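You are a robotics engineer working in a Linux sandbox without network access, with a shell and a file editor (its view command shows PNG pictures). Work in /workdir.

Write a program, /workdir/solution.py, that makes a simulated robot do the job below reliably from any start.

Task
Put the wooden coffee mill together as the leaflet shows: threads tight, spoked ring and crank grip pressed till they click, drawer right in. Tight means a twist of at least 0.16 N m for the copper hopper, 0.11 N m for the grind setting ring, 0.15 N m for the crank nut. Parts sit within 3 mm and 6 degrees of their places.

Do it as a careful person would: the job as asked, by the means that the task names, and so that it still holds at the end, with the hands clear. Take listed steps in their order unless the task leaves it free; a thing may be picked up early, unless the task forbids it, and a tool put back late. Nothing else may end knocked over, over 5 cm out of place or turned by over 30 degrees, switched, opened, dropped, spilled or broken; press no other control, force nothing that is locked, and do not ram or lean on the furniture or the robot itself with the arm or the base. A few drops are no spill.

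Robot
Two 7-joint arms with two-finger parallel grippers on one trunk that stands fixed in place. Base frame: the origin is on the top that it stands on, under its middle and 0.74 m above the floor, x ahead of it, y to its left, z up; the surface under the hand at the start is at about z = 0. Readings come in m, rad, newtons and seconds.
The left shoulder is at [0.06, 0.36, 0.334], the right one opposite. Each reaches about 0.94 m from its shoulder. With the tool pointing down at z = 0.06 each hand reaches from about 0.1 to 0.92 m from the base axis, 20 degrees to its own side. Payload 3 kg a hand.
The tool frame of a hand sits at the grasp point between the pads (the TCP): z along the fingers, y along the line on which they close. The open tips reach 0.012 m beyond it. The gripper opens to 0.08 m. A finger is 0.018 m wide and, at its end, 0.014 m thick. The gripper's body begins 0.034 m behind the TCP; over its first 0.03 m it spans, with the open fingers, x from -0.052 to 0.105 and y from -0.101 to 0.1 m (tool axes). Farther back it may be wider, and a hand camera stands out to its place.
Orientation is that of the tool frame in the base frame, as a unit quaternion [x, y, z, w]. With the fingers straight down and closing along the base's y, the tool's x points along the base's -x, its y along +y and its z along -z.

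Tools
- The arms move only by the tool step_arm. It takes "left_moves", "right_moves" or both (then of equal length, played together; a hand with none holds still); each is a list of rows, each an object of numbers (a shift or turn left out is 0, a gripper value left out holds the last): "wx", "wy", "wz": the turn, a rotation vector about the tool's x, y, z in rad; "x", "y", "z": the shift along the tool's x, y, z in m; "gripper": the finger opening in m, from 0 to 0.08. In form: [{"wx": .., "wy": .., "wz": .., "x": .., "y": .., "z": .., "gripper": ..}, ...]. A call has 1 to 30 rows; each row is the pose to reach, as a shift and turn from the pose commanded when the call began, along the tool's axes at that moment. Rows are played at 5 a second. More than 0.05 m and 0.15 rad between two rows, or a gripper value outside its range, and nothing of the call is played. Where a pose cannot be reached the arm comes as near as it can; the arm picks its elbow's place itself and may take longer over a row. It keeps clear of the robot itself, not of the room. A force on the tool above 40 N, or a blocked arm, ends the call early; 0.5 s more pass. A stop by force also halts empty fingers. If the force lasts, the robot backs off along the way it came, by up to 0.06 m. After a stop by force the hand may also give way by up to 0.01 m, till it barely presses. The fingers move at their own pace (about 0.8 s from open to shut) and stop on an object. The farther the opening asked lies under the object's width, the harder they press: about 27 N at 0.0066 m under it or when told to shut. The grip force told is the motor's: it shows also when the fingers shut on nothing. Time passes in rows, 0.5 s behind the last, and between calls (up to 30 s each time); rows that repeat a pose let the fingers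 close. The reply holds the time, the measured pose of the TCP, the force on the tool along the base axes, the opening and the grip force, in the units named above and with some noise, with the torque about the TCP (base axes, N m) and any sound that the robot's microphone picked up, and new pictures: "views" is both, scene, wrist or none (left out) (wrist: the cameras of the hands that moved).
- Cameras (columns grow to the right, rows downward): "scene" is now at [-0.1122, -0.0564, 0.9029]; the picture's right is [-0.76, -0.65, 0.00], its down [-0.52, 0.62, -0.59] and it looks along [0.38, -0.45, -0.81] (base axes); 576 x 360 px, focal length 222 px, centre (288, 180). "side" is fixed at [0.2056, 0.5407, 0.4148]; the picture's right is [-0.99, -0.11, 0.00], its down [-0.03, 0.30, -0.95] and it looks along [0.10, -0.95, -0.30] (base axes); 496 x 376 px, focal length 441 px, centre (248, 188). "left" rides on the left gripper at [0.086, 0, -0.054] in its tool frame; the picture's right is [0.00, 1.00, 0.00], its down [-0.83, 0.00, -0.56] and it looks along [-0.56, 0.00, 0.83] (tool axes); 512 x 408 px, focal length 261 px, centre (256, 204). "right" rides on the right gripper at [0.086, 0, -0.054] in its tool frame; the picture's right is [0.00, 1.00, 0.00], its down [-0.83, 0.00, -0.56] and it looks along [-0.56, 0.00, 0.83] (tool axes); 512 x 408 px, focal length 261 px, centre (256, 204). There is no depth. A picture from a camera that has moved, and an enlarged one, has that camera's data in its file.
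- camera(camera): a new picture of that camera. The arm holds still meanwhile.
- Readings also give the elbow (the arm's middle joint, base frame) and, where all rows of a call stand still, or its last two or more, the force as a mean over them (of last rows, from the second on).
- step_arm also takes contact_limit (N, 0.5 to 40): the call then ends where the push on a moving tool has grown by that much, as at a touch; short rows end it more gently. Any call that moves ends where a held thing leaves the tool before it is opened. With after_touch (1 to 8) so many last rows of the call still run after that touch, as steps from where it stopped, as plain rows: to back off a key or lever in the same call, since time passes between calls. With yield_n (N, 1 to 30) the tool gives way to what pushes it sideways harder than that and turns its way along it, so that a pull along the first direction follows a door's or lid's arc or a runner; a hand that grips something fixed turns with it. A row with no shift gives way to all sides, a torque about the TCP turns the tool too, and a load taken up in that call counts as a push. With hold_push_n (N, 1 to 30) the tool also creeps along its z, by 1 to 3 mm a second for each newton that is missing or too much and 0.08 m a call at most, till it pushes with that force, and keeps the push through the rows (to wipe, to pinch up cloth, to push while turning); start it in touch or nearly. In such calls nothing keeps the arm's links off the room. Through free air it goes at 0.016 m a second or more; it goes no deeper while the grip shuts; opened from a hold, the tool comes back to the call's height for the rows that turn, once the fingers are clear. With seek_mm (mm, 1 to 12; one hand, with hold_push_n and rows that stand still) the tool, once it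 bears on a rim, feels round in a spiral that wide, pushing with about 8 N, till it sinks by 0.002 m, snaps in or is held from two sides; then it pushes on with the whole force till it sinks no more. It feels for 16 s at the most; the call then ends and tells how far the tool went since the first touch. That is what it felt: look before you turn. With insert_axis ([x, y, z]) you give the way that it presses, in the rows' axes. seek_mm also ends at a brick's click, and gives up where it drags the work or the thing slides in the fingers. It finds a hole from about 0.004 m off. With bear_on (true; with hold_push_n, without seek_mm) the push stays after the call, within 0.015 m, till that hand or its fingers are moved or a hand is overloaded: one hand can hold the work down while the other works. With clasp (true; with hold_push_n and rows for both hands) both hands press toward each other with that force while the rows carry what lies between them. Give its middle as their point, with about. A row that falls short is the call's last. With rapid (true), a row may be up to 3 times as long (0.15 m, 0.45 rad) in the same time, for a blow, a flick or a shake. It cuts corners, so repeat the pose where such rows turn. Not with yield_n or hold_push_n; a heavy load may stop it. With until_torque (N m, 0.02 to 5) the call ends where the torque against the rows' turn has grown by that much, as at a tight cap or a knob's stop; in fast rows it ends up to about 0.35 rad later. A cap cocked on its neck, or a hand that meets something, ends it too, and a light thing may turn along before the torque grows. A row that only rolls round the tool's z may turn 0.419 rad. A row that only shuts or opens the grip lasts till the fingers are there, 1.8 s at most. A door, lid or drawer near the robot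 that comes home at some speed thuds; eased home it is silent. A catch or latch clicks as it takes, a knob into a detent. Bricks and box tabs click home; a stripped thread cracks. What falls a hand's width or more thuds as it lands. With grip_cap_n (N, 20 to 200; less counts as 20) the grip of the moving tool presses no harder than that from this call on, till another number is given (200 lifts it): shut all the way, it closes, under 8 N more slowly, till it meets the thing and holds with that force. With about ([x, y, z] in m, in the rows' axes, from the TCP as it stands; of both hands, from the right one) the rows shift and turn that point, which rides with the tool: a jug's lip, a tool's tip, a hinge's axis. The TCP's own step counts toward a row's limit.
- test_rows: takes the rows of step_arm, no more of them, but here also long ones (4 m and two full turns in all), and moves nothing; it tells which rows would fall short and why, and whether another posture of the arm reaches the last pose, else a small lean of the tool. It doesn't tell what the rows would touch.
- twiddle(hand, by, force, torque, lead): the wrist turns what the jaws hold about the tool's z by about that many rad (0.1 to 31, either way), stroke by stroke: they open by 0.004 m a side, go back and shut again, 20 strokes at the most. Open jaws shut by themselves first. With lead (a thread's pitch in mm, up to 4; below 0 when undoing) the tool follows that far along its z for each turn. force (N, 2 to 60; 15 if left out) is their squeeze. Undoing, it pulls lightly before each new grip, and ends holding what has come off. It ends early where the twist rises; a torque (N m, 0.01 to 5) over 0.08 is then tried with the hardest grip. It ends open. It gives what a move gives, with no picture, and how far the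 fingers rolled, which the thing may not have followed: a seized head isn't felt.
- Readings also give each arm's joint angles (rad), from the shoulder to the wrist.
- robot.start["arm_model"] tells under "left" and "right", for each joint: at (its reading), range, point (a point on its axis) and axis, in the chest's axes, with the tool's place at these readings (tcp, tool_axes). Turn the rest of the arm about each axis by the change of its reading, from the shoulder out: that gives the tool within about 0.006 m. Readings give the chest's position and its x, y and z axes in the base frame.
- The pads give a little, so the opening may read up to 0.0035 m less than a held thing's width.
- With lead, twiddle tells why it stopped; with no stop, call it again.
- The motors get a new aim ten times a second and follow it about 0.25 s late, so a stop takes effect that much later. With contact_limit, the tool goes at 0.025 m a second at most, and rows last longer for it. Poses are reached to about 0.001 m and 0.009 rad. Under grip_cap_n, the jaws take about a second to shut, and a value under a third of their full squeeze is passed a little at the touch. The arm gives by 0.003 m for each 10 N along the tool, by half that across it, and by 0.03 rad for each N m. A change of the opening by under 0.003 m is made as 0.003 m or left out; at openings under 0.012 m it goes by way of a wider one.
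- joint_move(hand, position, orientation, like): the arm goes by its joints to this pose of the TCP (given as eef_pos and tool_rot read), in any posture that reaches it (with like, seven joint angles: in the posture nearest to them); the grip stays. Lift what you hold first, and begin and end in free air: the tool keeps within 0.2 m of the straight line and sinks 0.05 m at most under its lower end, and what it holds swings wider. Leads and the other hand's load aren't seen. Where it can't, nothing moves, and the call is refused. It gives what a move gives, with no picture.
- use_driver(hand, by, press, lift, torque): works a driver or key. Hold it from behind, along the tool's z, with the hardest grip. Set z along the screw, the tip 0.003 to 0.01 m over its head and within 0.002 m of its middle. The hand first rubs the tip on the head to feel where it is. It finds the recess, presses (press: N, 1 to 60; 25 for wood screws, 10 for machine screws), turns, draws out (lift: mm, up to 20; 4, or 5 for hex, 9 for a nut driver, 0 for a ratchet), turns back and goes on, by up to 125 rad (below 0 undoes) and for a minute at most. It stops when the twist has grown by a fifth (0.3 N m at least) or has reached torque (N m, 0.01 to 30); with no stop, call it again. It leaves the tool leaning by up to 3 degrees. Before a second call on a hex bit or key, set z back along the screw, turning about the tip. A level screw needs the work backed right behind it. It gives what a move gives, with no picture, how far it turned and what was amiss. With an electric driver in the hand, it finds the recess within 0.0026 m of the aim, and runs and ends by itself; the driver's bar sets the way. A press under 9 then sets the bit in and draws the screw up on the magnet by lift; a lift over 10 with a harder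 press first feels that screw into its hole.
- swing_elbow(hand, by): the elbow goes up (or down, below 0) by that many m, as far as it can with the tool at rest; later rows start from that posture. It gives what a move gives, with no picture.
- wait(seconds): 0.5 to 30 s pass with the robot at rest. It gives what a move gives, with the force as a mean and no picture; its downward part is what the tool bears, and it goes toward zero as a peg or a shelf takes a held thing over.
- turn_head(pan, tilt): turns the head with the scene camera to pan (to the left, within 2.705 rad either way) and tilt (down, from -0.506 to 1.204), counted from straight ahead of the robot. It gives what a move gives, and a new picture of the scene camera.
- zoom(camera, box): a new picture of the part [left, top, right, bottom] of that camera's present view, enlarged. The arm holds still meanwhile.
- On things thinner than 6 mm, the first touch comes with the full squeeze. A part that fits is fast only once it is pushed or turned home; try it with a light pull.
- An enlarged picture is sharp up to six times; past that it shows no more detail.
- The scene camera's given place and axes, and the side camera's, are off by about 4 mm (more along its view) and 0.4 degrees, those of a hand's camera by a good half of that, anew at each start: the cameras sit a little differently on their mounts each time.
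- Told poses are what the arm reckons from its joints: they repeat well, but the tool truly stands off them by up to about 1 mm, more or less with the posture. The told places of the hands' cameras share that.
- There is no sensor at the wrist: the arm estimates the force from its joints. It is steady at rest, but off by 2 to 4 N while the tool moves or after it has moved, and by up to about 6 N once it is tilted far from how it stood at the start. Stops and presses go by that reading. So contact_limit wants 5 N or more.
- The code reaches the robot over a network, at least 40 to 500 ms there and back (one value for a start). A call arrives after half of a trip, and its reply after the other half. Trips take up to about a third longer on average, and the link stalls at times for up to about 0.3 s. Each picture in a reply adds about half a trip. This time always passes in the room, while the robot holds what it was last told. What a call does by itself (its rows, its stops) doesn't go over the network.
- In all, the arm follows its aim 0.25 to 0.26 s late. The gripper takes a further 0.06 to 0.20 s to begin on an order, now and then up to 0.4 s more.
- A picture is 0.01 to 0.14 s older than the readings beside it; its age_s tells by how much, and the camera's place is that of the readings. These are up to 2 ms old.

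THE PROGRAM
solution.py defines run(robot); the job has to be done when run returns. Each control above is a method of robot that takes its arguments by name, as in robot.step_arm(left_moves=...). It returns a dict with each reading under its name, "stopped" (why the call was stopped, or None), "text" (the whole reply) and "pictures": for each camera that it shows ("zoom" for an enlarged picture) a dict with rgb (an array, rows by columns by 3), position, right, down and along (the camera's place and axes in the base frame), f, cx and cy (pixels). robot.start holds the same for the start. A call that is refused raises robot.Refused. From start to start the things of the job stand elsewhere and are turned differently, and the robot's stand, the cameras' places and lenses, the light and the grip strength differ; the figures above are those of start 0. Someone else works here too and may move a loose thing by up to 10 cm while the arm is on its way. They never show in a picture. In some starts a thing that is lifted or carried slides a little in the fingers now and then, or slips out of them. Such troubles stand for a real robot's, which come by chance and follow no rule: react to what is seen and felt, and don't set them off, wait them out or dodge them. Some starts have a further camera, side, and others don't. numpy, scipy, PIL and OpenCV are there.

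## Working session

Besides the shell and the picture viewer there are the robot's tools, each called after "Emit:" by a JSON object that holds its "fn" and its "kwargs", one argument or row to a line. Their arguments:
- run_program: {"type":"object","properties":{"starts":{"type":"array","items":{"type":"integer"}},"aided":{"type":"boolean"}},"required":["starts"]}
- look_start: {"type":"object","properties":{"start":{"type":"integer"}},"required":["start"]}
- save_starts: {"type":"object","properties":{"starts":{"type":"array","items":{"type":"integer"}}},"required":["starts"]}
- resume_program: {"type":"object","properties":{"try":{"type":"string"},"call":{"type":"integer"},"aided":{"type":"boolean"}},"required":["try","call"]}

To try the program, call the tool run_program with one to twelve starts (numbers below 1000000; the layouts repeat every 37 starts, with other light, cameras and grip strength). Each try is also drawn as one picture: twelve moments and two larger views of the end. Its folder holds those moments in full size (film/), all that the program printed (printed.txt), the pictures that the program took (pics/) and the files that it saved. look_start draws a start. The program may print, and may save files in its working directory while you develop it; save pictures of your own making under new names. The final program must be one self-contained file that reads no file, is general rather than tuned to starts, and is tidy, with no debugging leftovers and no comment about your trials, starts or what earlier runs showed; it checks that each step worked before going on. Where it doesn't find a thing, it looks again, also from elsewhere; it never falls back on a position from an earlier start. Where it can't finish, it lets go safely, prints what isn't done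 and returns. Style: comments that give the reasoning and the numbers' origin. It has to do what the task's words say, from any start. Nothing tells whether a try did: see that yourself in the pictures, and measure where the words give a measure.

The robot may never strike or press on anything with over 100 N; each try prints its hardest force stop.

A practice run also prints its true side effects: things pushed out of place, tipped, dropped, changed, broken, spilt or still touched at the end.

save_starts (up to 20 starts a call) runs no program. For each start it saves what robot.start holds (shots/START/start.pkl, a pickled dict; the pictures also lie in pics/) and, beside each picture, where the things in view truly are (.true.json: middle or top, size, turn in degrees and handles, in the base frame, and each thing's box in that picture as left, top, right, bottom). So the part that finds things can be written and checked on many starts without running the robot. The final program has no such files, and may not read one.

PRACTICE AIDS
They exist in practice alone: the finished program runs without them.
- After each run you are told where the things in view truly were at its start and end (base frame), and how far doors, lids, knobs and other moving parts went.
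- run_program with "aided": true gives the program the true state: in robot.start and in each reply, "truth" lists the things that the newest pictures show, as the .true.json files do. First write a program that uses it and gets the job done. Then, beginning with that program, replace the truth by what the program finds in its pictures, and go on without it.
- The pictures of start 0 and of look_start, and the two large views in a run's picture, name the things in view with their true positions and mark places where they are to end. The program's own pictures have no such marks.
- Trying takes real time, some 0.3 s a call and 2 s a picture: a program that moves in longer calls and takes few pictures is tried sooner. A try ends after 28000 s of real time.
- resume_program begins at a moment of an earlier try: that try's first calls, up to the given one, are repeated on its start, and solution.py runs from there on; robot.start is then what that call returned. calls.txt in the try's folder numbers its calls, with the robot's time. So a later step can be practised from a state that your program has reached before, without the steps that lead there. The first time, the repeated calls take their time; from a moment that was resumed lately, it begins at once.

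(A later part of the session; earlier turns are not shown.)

```bash
cd /workdir; cat dev/src/40_vision.py dev/src/45_scan.py
```

```text
# --------------------------------------------------------------------------------------
# Seeing. There is no depth, so a part is placed by laying its shape's edges on the edges
# in the picture.
# --------------------------------------------------------------------------------------
class Picture:
    def __init__(self, shot, camera, fingers=(), tool=None):
        self.rgb = shot["rgb"]
        self.focal, self.centre = shot["f"], np.array([shot["cx"], shot["cy"]])
        self.camera = camera        # pose: x right, y down, z along the view
        self.fingers = list(fingers)
        self.screens = list(fingers)    # (solid, pose) pairs known to stand in the view
        self.tool = tool
        self.size = np.array(self.rgb.shape[1::-1])
        self.blind = np.zeros(self.rgb.shape[:2], bool)     # where the robot is in the way
        # In logarithms an edge is as strong in shade as in light; the 30 tames dark grain.
        self.tone = np.log(self.rgb.astype(np.float32) + 30)
        self.blurs, self.slopes = {}, {}

    @property
    def eye(self):
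        return self.camera[:3, 3]

    def project(self, points):
        local = (points - self.eye) @ self.camera[:3, :3]
        return self.centre + self.focal * local[..., :2] / np.maximum(local[..., 2:], 1e-3)

    def rays(self, pixels):
        local = np.concatenate([(pixels - self.centre) / self.focal, np.ones(pixels.shape[:-1] + (1,))], -1)
        return unit(local @ self.camera[:3, :3].T)

    def at(self, layer, pixels):
        """The values that a layer of the picture has at these pixels."""
        columns, rows = (pixels[..., k].clip(0, self.size[k] - 1).astype(int) for k in (0, 1))
        return layer.reshape(-1, *layer.shape[2:]).take(rows * self.size[0] + columns, 0)

    def motion(self, points, shifts):
        """How the points' pixels move when the points move by small shifts."""
        return (self.project(points + shifts * 1e-5) - self.project(points)) * 1e5

    def shows(self, pixels, border=2):
        inside = abs(pixels - self.size / 2) < self.size / 2 - border
        return inside[..., 0] & inside[..., 1] & ~self.at(self.blind, pixels)

    def pixel_size(self, point):
        return (point - self.eye) @ self.camera[:3, 2] / self.focal

    def blurred(self, sigma):
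        sigma = max(0.75, round(sigma * 2) / 2)
        if sigma not in self.blurs:
            self.blurs[sigma] = cv2.GaussianBlur(self.tone, (0, 0), sigma)
        return self.blurs[sigma]

    def slope(self, sigma):
        """Per pixel, the edge strength (0 to 1) times the cosine and sine of twice its direction."""
        sigma = max(0.75, round(sigma * 2) / 2)
        if sigma not in self.slopes:
            gx, gy = (cv2.Sobel(self.blurred(sigma), -1, k, 1 - k) * (sigma + 0.7) / 8 for k in (1, 0))
            pair = np.stack([(gx * gx - gy * gy).sum(2), 2 * (gx * gy).sum(2)], -1)
            power = norm(pair)[..., None]
            self.slopes[sigma] = pair / (power + FAINT_EDGE ** 2)
        return self.slopes[sigma]

    def outline(self, model, frame, screens=()):
        """The visible edge points of a part (in its own frame) and their normals in the picture."""
        found = []
        for solid in model.solids:
            points, directions, outward = solid.edges(carry(inverse(frame @ solid.frame), self.eye))
            rot = solid.frame[:3, :3].T
            found.append((carry(solid.frame, points), directions @ rot, outward @ rot))
        own, directions, outward = (np.vstack(arrays) for arrays in zip(*found))
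        points = carry(frame, own)
        keep = self.shows(self.project(points)) & (points[:, 2] > -0.002)
        solids = [(solid, frame) for solid in model.solids] + list(screens) + self.screens
        keep[keep] = ~hidden(self.eye, carry(frame, own + 0.0003 * outward)[keep], solids)
        heading = unit(self.motion(points[keep], unit(directions[keep]) @ frame[:3, :3].T))
        return own[keep], heading[:, ::-1] * (1, -1)

    def nearest_edges(self, pixels, normals, reach):
        """Along each normal: how far off the best edge lies (px), and its strength (0 to 1)."""
        sigma = reach / 5
        steps = np.linspace(-reach, reach, 21)
        where = (pixels[:, None] + steps[:, None] * normals[:, None] - 0.5).astype(np.float32)
        strip = cv2.remap(self.blurred(sigma), where[..., 0], where[..., 1], cv2.INTER_CUBIC,
                          borderMode=cv2.BORDER_REPLICATE)
        slope = norm(np.gradient(strip, steps, axis=1)) * (max(sigma, 0.75) + 0.7)
        left, middle, right = slope[:, :-2], slope[:, 1:-1], slope[:, 2:]
        appeal = np.where((middle >= left) & (middle > right), np.sqrt(middle), 0)
        best = (appeal * np.exp(-1.5 * (steps[1:-1] / reach) ** 2)).argmax(1)
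        rows = np.arange(len(best))
        left, middle, right, appeal = (a[rows, best] for a in (left, middle, right, appeal))
        vertex = np.clip((right - left) / (2 * (2 * middle - left - right) + 1e-9), -1, 1)
        strength = (appeal > 0) * middle ** 2 / (middle ** 2 + FAINT_EDGE ** 2)
        return steps[best + 1] + vertex * (steps[1] - steps[0]), strength

    def agreement(self, pixels, normals, sigma):
        """How well edges of the right direction run through these pixels (0 to 1 each)."""
        pair = self.at(self.slope(sigma), pixels)
        return np.maximum(pair[..., 0] * (normals[..., 0] ** 2 - normals[..., 1] ** 2)
                          + pair[..., 1] * 2 * normals[..., 0] * normals[..., 1], 0)


FAINT_EDGE = 0.05       # an edge of this slope counts half: well above wood grain and noise
SIZE_ERROR = 0.12 * MM  # how well the models' radii are known
FEW_POINTS = 12         # with less of an outline in view, a part counts as hidden


def nudged(frame, axes, change):
    """The frame after a small shift and turn (six numbers) along and about the given axes."""
    rot = axes[:3, :3]
    return shifted(swung(frame, axes[:3, 3], rot @ change[3:]), rot @ change[:3])


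def adjust(sightings, place, spread, reaches, guess=0.0):
    """Finds the numbers that lay the outlines best on the pictures' edges.

    sightings: (picture, model) pairs. place(numbers): the pose for each of them. spread: how
    far from zero each number is expected (0: it is fixed). reaches: how far an edge is
    looked for in each round. Gives the numbers and the share of the outlines that found an edge."""
    spread = np.asarray(spread, float)
    free, numbers = np.flatnonzero(spread), np.zeros(len(spread)) + guess
    for reach in reaches:
        outlines = [picture.outline(model, frame)
                    for (picture, model), frame in zip(sightings, place(numbers))]
        used = [k for k, (own, _) in enumerate(outlines) if len(own)]
        if not used:
            return numbers, 0.0
        for _ in range(3):
            frames = place(numbers)
            moved = [place(numbers + 1e-5 * np.eye(len(spread))[k]) for k in free]
            rows, gaps, weights, close = [], [], [], []
            for k in used:
                picture, (own, normals) = sightings[k][0], outlines[k]
                pixels = picture.project(carry(frames[k], own))
                grain = picture.pixel_size(carry(frames[k], own.mean(0)))
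                span = max(reach / grain, 2.5)
                gap, strength = picture.nearest_edges(pixels, normals, span)
                rows.append(np.array([((picture.project(carry(other[k], own)) - pixels) * normals).sum(1)
                                      for other in moved]).T * 1e5)
                gaps.append(gap)
                # Neighbouring points share their errors, so one counts as good to a quarter
                # of a millimetre or one pixel only.
                weights.append(strength / (1 + (gap / (0.4 * span)) ** 2) ** 2
                               / max(0.25 * MM / grain, 1) ** 2)
                close.append(strength * (abs(gap) < max(0.35 * MM / grain, 1.2)))
            rows, gaps, weights = np.vstack(rows), np.concatenate(gaps), np.concatenate(weights)
            normal = rows.T @ (rows * weights[:, None]) + np.diag(spread[free] ** -2)
            numbers[free] += np.linalg.solve(normal, rows.T @ (weights * gaps)
                                             - numbers[free] / spread[free] ** 2)
    return numbers, float(np.concatenate(close).mean())


def best_shift(picture, model, frame, axes, reach, step):
    """Tries shifts on a grid along the given axes; gives the best pose and its score."""
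    ticks = np.arange(-int(reach / step), int(reach / step) + 1) * step
    shifts = np.array(list(itertools.product(ticks, repeat=len(axes)))) @ axes
    own, normals = picture.outline(model, frame)
    if len(own) < FEW_POINTS:
        return frame, 0.0
    every = slice(None, None, 1 + len(own) // 250)
    points = carry(frame, own[every])
    pixels = picture.project(points + shifts[:, None])
    sigma = 0.45 * step / picture.pixel_size(points.mean(0))
    scores = (picture.agreement(pixels, normals[every], sigma) * picture.shows(pixels)).mean(1)
    return shifted(frame, shifts[scores.argmax()]), scores.max()


def best_turn(picture, model, frame, centre, yaws, reach, step):
    """The same for several turns about the upright through a centre, with shifts on the level."""
    return max((best_shift(picture, model, swung(frame, centre, yaw * UP), np.eye(3)[:2], reach, step)
                for yaw in yaws), key=lambda found: found[1])


def fit(picture, model, frame, axes, spread, reach=2 * MM, start=None):
    """Moves a part along and about the axes till it fits the picture.

    frame is where it is expected and spread how sure that is; start is a better first guess.
    Gives the pose, and the share of its outline that lies on edges."""
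    # A model a tenth of a millimetre too large looks like a part nearer to the camera. A
    # seventh number, a shift along the line of sight, takes that up and is then dropped.
    own = picture.outline(model, frame if start is None else start)[0]
    if len(own) < FEW_POINTS:
        return frame, 0.0
    sight = carry(frame, own.mean(0)) - picture.eye
    spread = np.r_[spread, SIZE_ERROR / norm(own.std(0))]
    guess = np.zeros(7)
    if start is not None:
        change = inverse(axes) @ start @ inverse(frame) @ axes
        guess[:6] = np.r_[change[:3, 3], rotvec_of(change[:3, :3])]
    numbers, share = adjust([(picture, model)], lambda n: [shifted(nudged(frame, axes, n[:6]), n[6] * sight)],
                            spread, reach * np.array([1, 0.5, 0.25]), guess)
    return nudged(frame, axes, numbers[:6]), share


class Scan:
    """A picture that is searched for parts whose place is not known.

    Each part makes a patch of its own tint on the table. The shapes are first laid on these
    patches, and the best of them then on the picture's edges."""

    def __init__(self, picture, robot_balls, blocks, area, tape):
        """blocks: what is known to stand in the view. area: the x and y ranges to be searched."""
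        self.picture, size = picture, picture.size
        rays = picture.rays(np.stack(np.meshgrid(*(np.arange(2, side, 4) for side in size)), -1))
        towards = robot_balls[:, :3] - picture.eye
        blind = (rays @ towards.T > np.sqrt(np.maximum(norm(towards) ** 2 - robot_balls[:, 3] ** 2, 0))).any(-1)
        ground = picture.eye[:2] + rays[..., :2] * picture.eye[2] / np.maximum(-rays[..., 2:], 1e-3)
        table = ((ground > np.min(area, 1)) & (ground < np.max(area, 1))).all(-1) & ~blind
        blind, self.bare, near_tape = (
            cv2.resize(mask.astype(np.uint8), tuple(size), interpolation=cv2.INTER_NEAREST)
            for mask in (blind, table, abs(ground[..., 1] - tape) < 0.03))
        picture.blind = blind > 0
        self.cover(blocks)
        # Logarithms against the table's colour take out light and colour cast. Shade is warmer
        # by a fixed share of its darkness; with that taken out too, shadows vanish.
        tone = np.log(cv2.GaussianBlur(picture.rgb.astype(np.float32), (0, 0), 1.2) + 4)
        tone -= np.median(tone[(self.bare > 0) | ~self.bare.any()][::7], 0)
        red, yellow = np.moveaxis(tone[..., :2] - tone[..., 1:] + tone.mean(2, keepdims=True) * np.float32((0.08, 0.11)), 2, 0)
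        # The grain of the wood varies twice as much in yellow as in red.
        self.hue, strength = np.arctan2(yellow / 2, red), np.hypot(yellow / 2, red)
        on_tape = (near_tape > 0) & (yellow > 0) & (abs(red + 0.03 * yellow) < 0.04)
        self.strength = strength * ~on_tape
        self.foreign = np.clip(self.strength / 0.04 - 1, 0, 1)
        self.layers = {}

    def on_level(self, pixel, height):
        ray = self.picture.rays(np.asarray(pixel, float))
        return self.picture.eye + ray * (self.picture.eye[2] - height) / max(-ray[2], 0.05)

    def cover(self, blocks):
        """Takes what these blocks hide out of the search."""
        for block in blocks:
            points = block_corners(block, 2 * MM)
            points = points[(points - self.picture.eye) @ self.picture.camera[:3, 2] > 0.02]
            if len(points) > 2:
                cv2.fillConvexPoly(self.bare, cv2.convexHull(self.picture.project(points).astype(np.int32)), 0)

    def patches(self, layer):
        """Where a layer is high over more than 5 mm; gaps of that size are closed."""
        grain = self.picture.pixel_size(self.on_level(self.picture.size / 2, 0))
        disc = cv2.getStructuringElement(cv2.MORPH_ELLIPSE, (int(5 * MM / grain) | 1,) * 2)
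        return cv2.morphologyEx(cv2.morphologyEx(self.bare * (layer > 0.5), cv2.MORPH_CLOSE, disc), cv2.MORPH_OPEN, disc)

    def sees(self, points):
        """Which of these points on the table are seen to be empty."""
        pixels = self.picture.project(points)
        return self.picture.shows(pixels, 10) & self.picture.at(self.bare > self.patches(self.foreign), pixels)

    def likeness(self, model):
        """Per pixel, how well it goes with one of the part's materials (0 to 1)."""
        for material in set(MATERIALS[model]) - set(self.layers):
            hue, spread, least = material
            self.layers[material] = (np.clip(2 - abs(wrap(self.hue / DEG - hue, 360)) / spread, 0, 1)
                                     * np.clip(2 * self.strength / least - 1.5, 0, 1))
        return np.max([self.layers[material] for material in MATERIALS[model]], 0)

    def lay_on(self, model, frame, likeness, reach):
        """Shifts a part till its silhouette is full of its tint and has none of it round about.

        Gives the pose, and how far that is so (0 to 1). What is hidden counts for neither."""
        picture, step = self.picture, model.size / 28
        shifts = int(reach / step)
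        ticks = np.arange(-24 - shifts, 25 + shifts) * step
        level = carry(frame, model.middle) + np.stack(np.broadcast_arrays(ticks[:, None], ticks, 0), -1)
        pixels = picture.project(level)
        seen = picture.at(self.bare, pixels) * picture.shows(pixels) > 0
        like, foreign = picture.at(likeness, pixels), picture.at(self.foreign, pixels)
        beyond = 2 * level[shifts:shifts + 49, shifts:shifts + 49].reshape(-1, 3) - picture.eye
        inside = hidden(picture.eye, beyond, [(solid, frame) for solid in model.solids]).reshape(49, 49)
        filled = ndimage.binary_fill_holes(inside)
        around = ndimage.binary_dilation(filled, iterations=3) & ~filled
        full, spilt = (cv2.matchTemplate(np.float32(layer), np.float32(mask / max(mask.sum(), 1)), cv2.TM_CCORR)
                       for layer, mask in ((np.where(seen, like, 0.4), inside),
                                           (np.where(seen, np.maximum(like, foreign / 2), 0.4), around)))
        best = np.unravel_index((full - spilt).argmax(), full.shape)
        return shifted(frame, np.r_[np.array(best) - shifts, 0] * step), (full - spilt)[best]

    def find(self, model, rots):
        """The best (pose, merit) for a part that rests turned in one of these ways."""
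        picture, likeness, guesses = self.picture, self.likeness(model), []
        labels = ndimage.label(self.patches(likeness))[0]
        for (rows, columns), rot in itertools.product(ndimage.value_indices(labels, ignore_value=0).values(), rots):
            centre, radius = cv2.minEnclosingCircle(np.float32(np.c_[columns, rows]))
            middle = self.on_level(centre, carry(model.resting(rot), model.middle)[2])
            radius *= picture.pixel_size(middle)
            if radius > 0.25 * model.size:
                # The patch may be a piece of the part, or hold its neighbours as well.
                reach = min(abs(radius - 0.45 * model.size), 0.1) + 0.15 * model.size
                yaws = [0] if model.round and abs(rot[2, 2]) > 0.99 else range(0, 90 if model is MILL else 360, 12)
                tries = [self.lay_on(model, upright(*middle[:2], 0, yaw * DEG) @ model.resting(rot), likeness, reach)
                         for yaw in yaws]
                guesses += [(*found, len(yaws) > 1) for found in sorted(tries, key=lambda found: -found[1])[:5]]
        found = []
        for frame, score, turns in sorted(guesses, key=lambda guess: -guess[1])[:8]:
            if score > 0.35:
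                yaws = np.arange(-8, 9, 2) * DEG if turns else [0]
                frame, _ = best_turn(picture, model, frame, carry(frame, model.middle), yaws,
                                     model.size / 15, model.size / 60)
                frame, share = fit(picture, model, frame, pose(carry(frame, model.middle)),
                                   [3 * MM, 3 * MM, 0, 0, 0, 0.1 * turns], max(model.size / 50, MM))
                # In doubt, a part stands upright.
                found.append((frame, (share + self.lay_on(model, frame, likeness, 0)[1] + 0.05 * (frame[2, 2] - 1)) / 2))
        return max(found, key=lambda option: option[1], default=(None, 0.0))
```

```bash
cd /workdir; cat dev/src/65_survey.py; cat dev/x10.py dev/build.sh dev/s.sh dev/ed.py
```

```text
# --------------------------------------------------------------------------------------
# Finding the room and the parts: with the head first, then with the hand cameras where the
# robot or a large part was in the way.
# --------------------------------------------------------------------------------------
SURE = 0.66         # merit at which a part counts as found; one in full view gives 0.75 and more
TILE = np.array([96, 60])       # the head's picture is sharp up to six times
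UPSIDE_DOWN = turn(1, np.pi)
TOP_HEAVY = (BUSH, GRIP)        # these fall over by themselves
SHAFT_IN_HOLDER = 3.5 * MM


def robot_blocks(arms):
    """The robot's own post and the feet of its arms."""
    blocks = [round_block(np.eye(4), 0.05, (0, 0.2)), box_block(np.eye(4), (-0.2, 0.02), (-0.05, 0.05), (0, 0.75))]
    for arm in arms:
        foot = upright(*arm.shoulder[:2])
        blocks += [round_block(foot, 0.075, (0, 0.27)), box_block(foot, (-0.16, 0.05), (-0.095, 0.095), (0, 0.1))]
    return blocks


class Finder(Hands):
    def __init__(self, cell):
        super().__init__(cell)
        self.pans = itertools.cycle((0, -0.15, 0.1))
        self.leaflets = []

    # ---- the room ----
    def unfold(self):
        """Parks the arms before anything is known: each stays within the room that it takes now and at rest."""
        cell = self.cell
        for arm in cell.arms:
            hand = arm.hand_balls(OPEN)
            links, tips = arm.balls(np.array([arm.joints, REST]), hand)
            centres = np.concatenate([links[:, ~UPPER_ARM], tips], 1)
            radii = np.r_[LINK_BALLS[~UPPER_ARM, 3], hand[:, 3]][:, None] + 0.025
            low, high = (centres - radii).min((0, 1)), (centres + radii).max((0, 1))
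            cell.fixtures = robot_blocks(cell.arms) + [
                box_block(np.eye(4), (high[0], 2), (-2, 2), (0, 2)), box_block(np.eye(4), (-2, 2), (-2, low[1]), (0, 2)),
                box_block(np.eye(4), (0.15, 2), (-2, 2), (0, min(low[2], SHEET[2][2] * MM)))]
            arm.park()

    def see_room(self, picture):
        """Finds the yellow tape that marks off this workplace, and the leaflets on either side of it."""
        ys = np.arange(-0.45, 0.45, 2 * MM)
        grid = np.stack(np.broadcast_arrays(np.arange(0.15, 0.6, 0.01)[:, None], ys, 0), -1)
        yellow = picture.at(picture.tone[..., 1] - picture.tone[..., 2], picture.project(grid))
        stripe = ndimage.uniform_filter1d(np.median(yellow[:, 9:-9] - np.maximum(yellow[:, :-18], yellow[:, 18:]), 0), 5)
        if stripe.max() < 0.15:
            raise Trouble("the yellow tape is not in view")
        tape, leaflets = ys[9 + stripe.argmax()], []
        for aside in (-0.29, 0.27):
            frame = upright(0.5, tape + aside)
            frame, _ = best_turn(picture, LEAFLET, frame, frame[:3, 3], np.arange(-10, 11) * DEG, 0.13, 4 * MM)
            frame, share = fit(picture, LEAFLET, frame, frame, [0.01, 0.01, 0, 0, 0, 0.05], 8 * MM)
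            if share < GOOD_FIT:
                raise Trouble("a leaflet is not in view")
            leaflets.append(frame)
        self.furnish(tape, leaflets)

    def furnish(self, tape, leaflets):
        """Sets up what must not be touched. The distances were measured in pictures of the bench."""
        cell = self.cell
        self.leaflets = leaflets
        # From where the tape passes the neighbour's leaflet: walls, two cups, the rest of their kit.
        mark = upright(leaflets[1][0, 3], tape)
        cell.tape, cell.wall, cell.front = tape, tape - 0.705, mark[0, 3] + 0.195
        cell.fixtures = robot_blocks(cell.arms) + [
            box_block(mark, (-2, 2), (-2, -0.705), (0, 2)), box_block(mark, (0.195, 2), (-2, 2), (0, 2)),
            round_block(mark @ upright(-0.09, 0.083), 0.052, (0, 0.07)),
            round_block(mark @ upright(-0.22, 0.072), 0.052, (0, 0.072)),
            box_block(mark, (-0.36, 0.2), (0.13, 0.75), (0, 0.075)), box_block(mark, (-0.13, 0.2), (0.2, 0.75), (0, 0.16))]
        for frame in leaflets:
            cell.fixtures += [box_block(frame @ pose(rot=turn(1, 30 * DEG)), (-0.004, 0.03), (-0.21, 0.21), (0, 0.31)),
                              box_block(frame, (0, 0.2), (-0.21, 0.21), (0, 0.005))]

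    # ---- the parts ----
    @property
    def area(self):
        return [(0.0, self.cell.front - 0.01), (self.cell.wall + 0.01, self.cell.tape + 0.13)]

    def missing(self):
        return [self.cell.things[model] for model in MATERIALS if self.cell.things[model].frame is None]

    def overview(self):
        """One sharp picture of the workplace, put together from enlarged ones of the head camera."""
        cell = self.cell
        for arm in cell.arms:
            arm.park()
        shot = cell.call("turn_head", pan=next(self.pans), tilt=1.1)["pictures"]["scene"]
        whole = Picture(shot, shifted(told_camera(shot), cell.head_error))
        if cell.tape is None:
            self.see_room(whole)
        corners = whole.project(np.array(list(itertools.product(*self.area, [0]))))
        counts = np.minimum(np.ceil(np.ptp(corners, axis=0) / TILE), whole.size // TILE).astype(int)
        first = np.clip(corners.min(0), 0, whole.size - counts * TILE).astype(int)
        tiles = [[cell.call("zoom", camera="scene", box=[int(n) for n in (u, v, u + TILE[0], v + TILE[1])])
                  ["pictures"]["zoom"] for u in first[0] + TILE[0] * np.arange(counts[0])]
                 for v in first[1] + TILE[1] * np.arange(counts[1])]
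        rgb = np.vstack([np.hstack([tile["rgb"] for tile in row]) for row in tiles])
        return Picture(dict(tiles[0][0], rgb=rgb), whole.camera)

    def scan(self, picture, viewer):
        """Makes a picture ready to be searched; viewer is the arm whose camera took it, if any."""
        cell, balls = self.cell, []
        for arm in cell.arms:
            hand = arm.hand_balls(arm.width)
            if arm is viewer:
                hand = hand[len(HAND_BALLS):]
            links, tips = arm.balls(arm.joints, hand)
            balls += [np.c_[tips, hand[:, 3] + 5 * MM], np.c_[links, LINK_BALLS[:, 3]]]
        blocks = [(frame, half, radius) for frame, half, radius in cell.fixtures if half[2] < 0.2]
        blocks += [block for thing in cell.standing() for block in thing.blocks]
        return Scan(picture, np.vstack(balls), blocks, self.area, cell.tape)

    def find_in(self, scan, thing, viewer):
        """The best (pose, merit) that a scan gives for a part."""
        model, holder = thing.model, self.cell.things[HOLDER]
        if model is SHAFT:
            options = [scan.find(SHAFT, [SHAFT.on_side])] if thing.hint is not None else []
            if holder.frame is not None:
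                frame = holder.frame @ pose((0, 0, SHAFT_IN_HOLDER))
                thing.hint = frame[:3, 3] if thing.hint is None else thing.hint
                options.append(fit(scan.picture, SHAFT, frame, frame, [2 * MM, 2 * MM, 0, DEG, DEG, 0]))
            return max(options, key=lambda option: option[1], default=(None, 0.0))
        if not model.round or (thing.hint is None and model not in TOP_HEAVY):
            return scan.find(model, [np.eye(3)])
        # Burr and spacer are the same either way up.
        rots = [np.eye(3), model.on_side] + [UPSIDE_DOWN] * (model not in (BURR, SPACER))
        frame, merit = scan.find(model, rots)
        if viewer and merit > SURE - 0.1:
            # From afar a fallen part looks much like a standing one.
            closer = self.cell.look(viewer, carry(frame, model.middle), model.size + 0.05)
            return self.scan(closer, viewer).find(model, rots)
        return frame, merit

    def search_in(self, picture, viewer=None):
        """Looks for the missing parts in a picture; gives its scan."""
        scan = self.scan(picture, viewer)
        for thing in self.missing():
            frame, merit = self.find_in(scan, thing, viewer)
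            # A small shape also fits on a corner of a large thing that is not found yet.
            if merit > SURE + 0.07 * (self.missing()[0].model.size > max(thing.model.size, 0.1)):
                thing.frame = frame
                scan.cover(thing.blocks)
                picture.screens += [(solid, frame) for solid in thing.model.solids]
        for model in TOP_HEAVY if viewer is None else []:
            thing = self.cell.things[model]
            if thing in self.cell.loose():
                thing.lose(thing.middle)
        return scan

    def search_table(self, scan=None):
        """Takes the hand cameras over the table till nothing is missing; scan is one already made."""
        cell = self.cell
        places = np.array(list(itertools.product(*(np.arange(low, high, 0.02) for low, high in self.area), [0.01])))
        places = places[Blocks(cell.fixtures).distance(places) > 0.015]
        for distance in (0.3, 0.24):
            unseen, tried = places if scan is None else places[~scan.sees(places)], []
            while self.missing():
                # First where a part was lost, else where the most is left to be seen.
                hinted = [thing for thing in self.missing() if thing.hint is not None and thing not in tried]
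                unseen = unseen[cell.blocks().distance(unseen) > 0.009]
                if hinted:
                    point, tried = np.r_[hinted[0].hint[:2], 0.01], tried + hinted[:1]
                elif len(unseen):
                    point = unseen[cKDTree(unseen).query_ball_point(unseen, 0.1, return_length=True).argmax()]
                else:
                    break
                unseen = unseen[norm(unseen - point) > 0.03]
                arm = self.face(point, distance, cell.arms, self.clear_headings(point))
                if arm:
                    arm.fingers(OPEN)
                    unseen = unseen[~self.search_in(cell.look(arm, point, distance), arm).sees(unseen)]
            # The second round takes nothing for granted: a part may be anywhere, any way up.
            scan = None
            for thing in self.missing():
                thing.lose(places.mean(0) if thing.hint is None else thing.hint)
        if self.missing():
            raise Trouble(f"the {self.missing()[0]} is nowhere to be seen")

    def clear_headings(self, point):
        """The headings along which a hand camera has nothing between itself and a point."""
        back = -hand_rot(0) @ self.cell.mount[self.cell.right][:3, 2]
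        lines = point + np.arange(0.02, 0.3, 0.01)[:, None, None] * (turn(2, YAWS) @ back)
        room = np.minimum(self.cell.blocks().distance(lines).min(0), 0.02)
        return YAWS[room >= min(room.max(), 0.012) - 0.005]

    def open_sides(self, picture, quarters):
        """Of these quarter turns of the mill, those that a picture leaves possible for its opening."""
        unseen = []
        for quarter in quarters:
            frame = self.cell.mill.frame @ upright(0, 0, 0, quarter * np.pi / 2)
            own, normals = picture.outline(POSTS, frame)
            if len(own) < 20 or unit(carry(inverse(frame), picture.eye) - POSTS.middle)[1] > -0.25:
                unseen.append(quarter)
            elif picture.agreement(picture.project(carry(frame, own)), normals, 1.5).mean() > 0.5:
                return [quarter]
        return unseen

    def see_opening(self):
        """Looks at the mill's sides till the open one is known; from above all four are alike."""
        cell = self.cell
        ahead = yaw_of(cell.mill.frame) + np.pi / 2
        quarters = sorted(range(4), key=lambda quarter: -np.cos(ahead + quarter * np.pi / 2))
        for quarter in list(quarters):
            if quarter in quarters and len(quarters) > 1:
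                headings = ahead + np.array([0, -25, 25, -45, 45]) * DEG + quarter * np.pi / 2
                arm = self.face(cell.mill.middle, 0.21, cell.arms, headings)
                if arm:
                    quarters = self.open_sides(self.see_mill(arm), quarters)
        if len(quarters) != 1:
            raise Trouble("the mill's opening is not seen")
        cell.set_mill(cell.mill.frame @ upright(0, 0, 0, quarters[0] * np.pi / 2))

    def survey(self):
        cell = self.cell
        if cell.tape is None:
            self.unfold()
        scan = self.search_in(self.overview())
        for arm in cell.arms:
            cell.calibrate(arm)
        if cell.mill.frame is not None and not cell.head_error.any():
            # The head's camera is off by up to a centimetre at the table; a hand's tells by how much.
            by_head = cell.mill.frame
            self.inspect(cell.arms)
            cell.head_error = (cell.mill.frame - by_head)[:3, 3] * (1, 1, 0)
            for thing in cell.standing([cell.mill]):
                thing.frame = shifted(thing.frame, cell.head_error)
            self.furnish(cell.tape + cell.head_error[1], [shifted(frame, cell.head_error) for frame in self.leaflets])
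        self.search_table(scan)
        self.see_opening()

    def survey_again(self):
        """Forgets where the loose things were and finds them anew; someone may have moved any of them."""
        cell = self.cell
        picture = self.overview()
        for reach, yaw_reach in ((0.015, 4 * DEG), (0.11, 40 * DEG)):
            frame, share = cell.search(picture, cell.assembly(), cell.mill.frame, reach, yaw_reach)
            if share > SURE:
                cell.set_mill(frame)
                break
        for thing in cell.standing(cell.fitted):
            thing.lose(thing.middle if thing.lies else thing.hint)
        self.search_table(self.search_in(picture))
# unaided whole job with logging
def brief(t): return '%s %s y%.0f t%.0f'%(t.model.name.split()[-1][:6],(t.middle[:2]*1e3).round(0),yaw_of(t.frame)/DEG,tilt_of(t.frame)/DEG)
def quiet(f):
    def g(*a,**k):
        q=getattr(DEV,'quiet',0); DEV.quiet=1; DEV.shares=[]
        try: return f(*a,**k)
        finally: DEV.quiet=q
    return g
_fi=quiet(Finder.find_in)
def find_in(s,scan,thing,viewer):
    f,m=_fi(s,scan,thing,viewer); DEV.found.append('%s %.2f'%(thing.model.name.split()[-1][:5],m)+(' t%.0f'%(tilt_of(f)/DEG) if f is not None and tilt_of(f)>.3 else '')); DEV.items+=[(thing.model,f)]*bool(f is not None and m>.5); return f,m
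Finder.find_in=find_in
_si=Finder.search_in
def search_in(s,P,viewer=None):
    DEV.found=[]; DEV.items=[]; t=time.time(); sc=_si(s,P,viewer); overlay(P,DEV.items,'scan')
    say('scan fit%03d'%DEV.pic,viewer and viewer.side,' '.join(DEV.found),'| missing',[str(t) for t in s.missing()],'%.0fs'%(time.time()-t)); return sc
Finder.search_in=search_in
_sv=Finder.survey
def survey(s):
    _sv(s); say('SURVEY tape %.3f head error'%s.cell.tape,s.cell.head_error*1e3,'; '.join(brief(t) for t in s.cell.standing()))
Finder.survey=survey
_sq=Job.see_square
def see_square(s):
    P,f=_sq(s); overlay(P,[(SQUARE,f)],'square'); say('square %.1f'%(wrap(yaw_of(f),np.pi/2)/DEG),'pic',DEV.pic)
Job.see_square=see_square
_sg=Job.see_guide
def see_guide(s,a):
    d=_sg(s,a); d.any() and say('  guide',d*1e3); return d
Job.see_guide=see_guide
_gap=Job.see_gap
def see_gap(s,t,*a):
    g=_gap(s,t,*a); say('GAP',t,'%.1f'%(g*1e3)); return g
Job.see_gap=see_gap
_lo=Job.lower_on
def lower_on(s,t):
    a=_lo(s,t); say('  landed',t,s.foot(a)*1e3); return a
Job.lower_on=lower_on
_ps=Job.persist
def persist(s,step,*a):
    if step!=s.close_catches or s.cell.open_catches: say('=====',step.__name__,*a,'t %.0f'%s.cell.reply['t'],'real %.0f'%(time.time()-DEV.t0))
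    return _ps(s,step,*a)
Job.persist=persist
_fh=Job.free_hands
def free_hands(s):
    s.cell.call('camera',camera='scene')
    for a in s.cell.arms:
        if abs(a.joints-REST).max()>.1: s.cell.call('camera',camera=a.side)
    _fh(s)
Job.free_hands=free_hands
def run(robot):
    DEV.verbose=False
    try: Job(Cell(robot)).run()
    except Exception: traceback.print_exc(file=__import__('sys').stdout,limit=-3)
    say('END real %.0f'%(time.time()-DEV.t0)); print('.'*1400)
#!/bin/sh
# build.sh            -> final program;  build.sh FILE... -> development build with hooks and the given files
cd /workdir
if [ $# -eq 0 ]; then cat dev/src/*.py > solution.py; else cat dev/src/*.py dev/hooks.py "$@" > solution.py; fi
python3 -m py_compile solution.py && rm -rf __pycache__
#!/bin/sh
# short summary of a try: s.sh RUN_startN
f=/workdir/runs/$1/printed.txt
grep -v '^\.\.\.\.' $f | grep -E "${2:-Trouble|Giving|Traceback|Error|=====|GAP|scan fit|heard|together|END|force on|blocked}" | sed -E 's/ +/ /g; s/\{[^}]*\}//; s/ T \[[^]]*\]//' | cut -c1-${3:-170}
def edit(name,*pairs):
    """(old, new) replaces a unique text; ((from, upto), new) replaces a stretch (upto None: to the end)."""
    p='/workdir/dev/src/'+name; s=open(p).read()
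    for old,new in pairs:
        if isinstance(old,tuple):
            a=s.index(old[0]); b=s.index(old[1],a) if old[1] else len(s); s=s[:a]+new+s[b:]
        else:
            assert s.count(old)==1,(name,old,s.count(old)); s=s.replace(old,new)
    open(p,'w').write(s)
```

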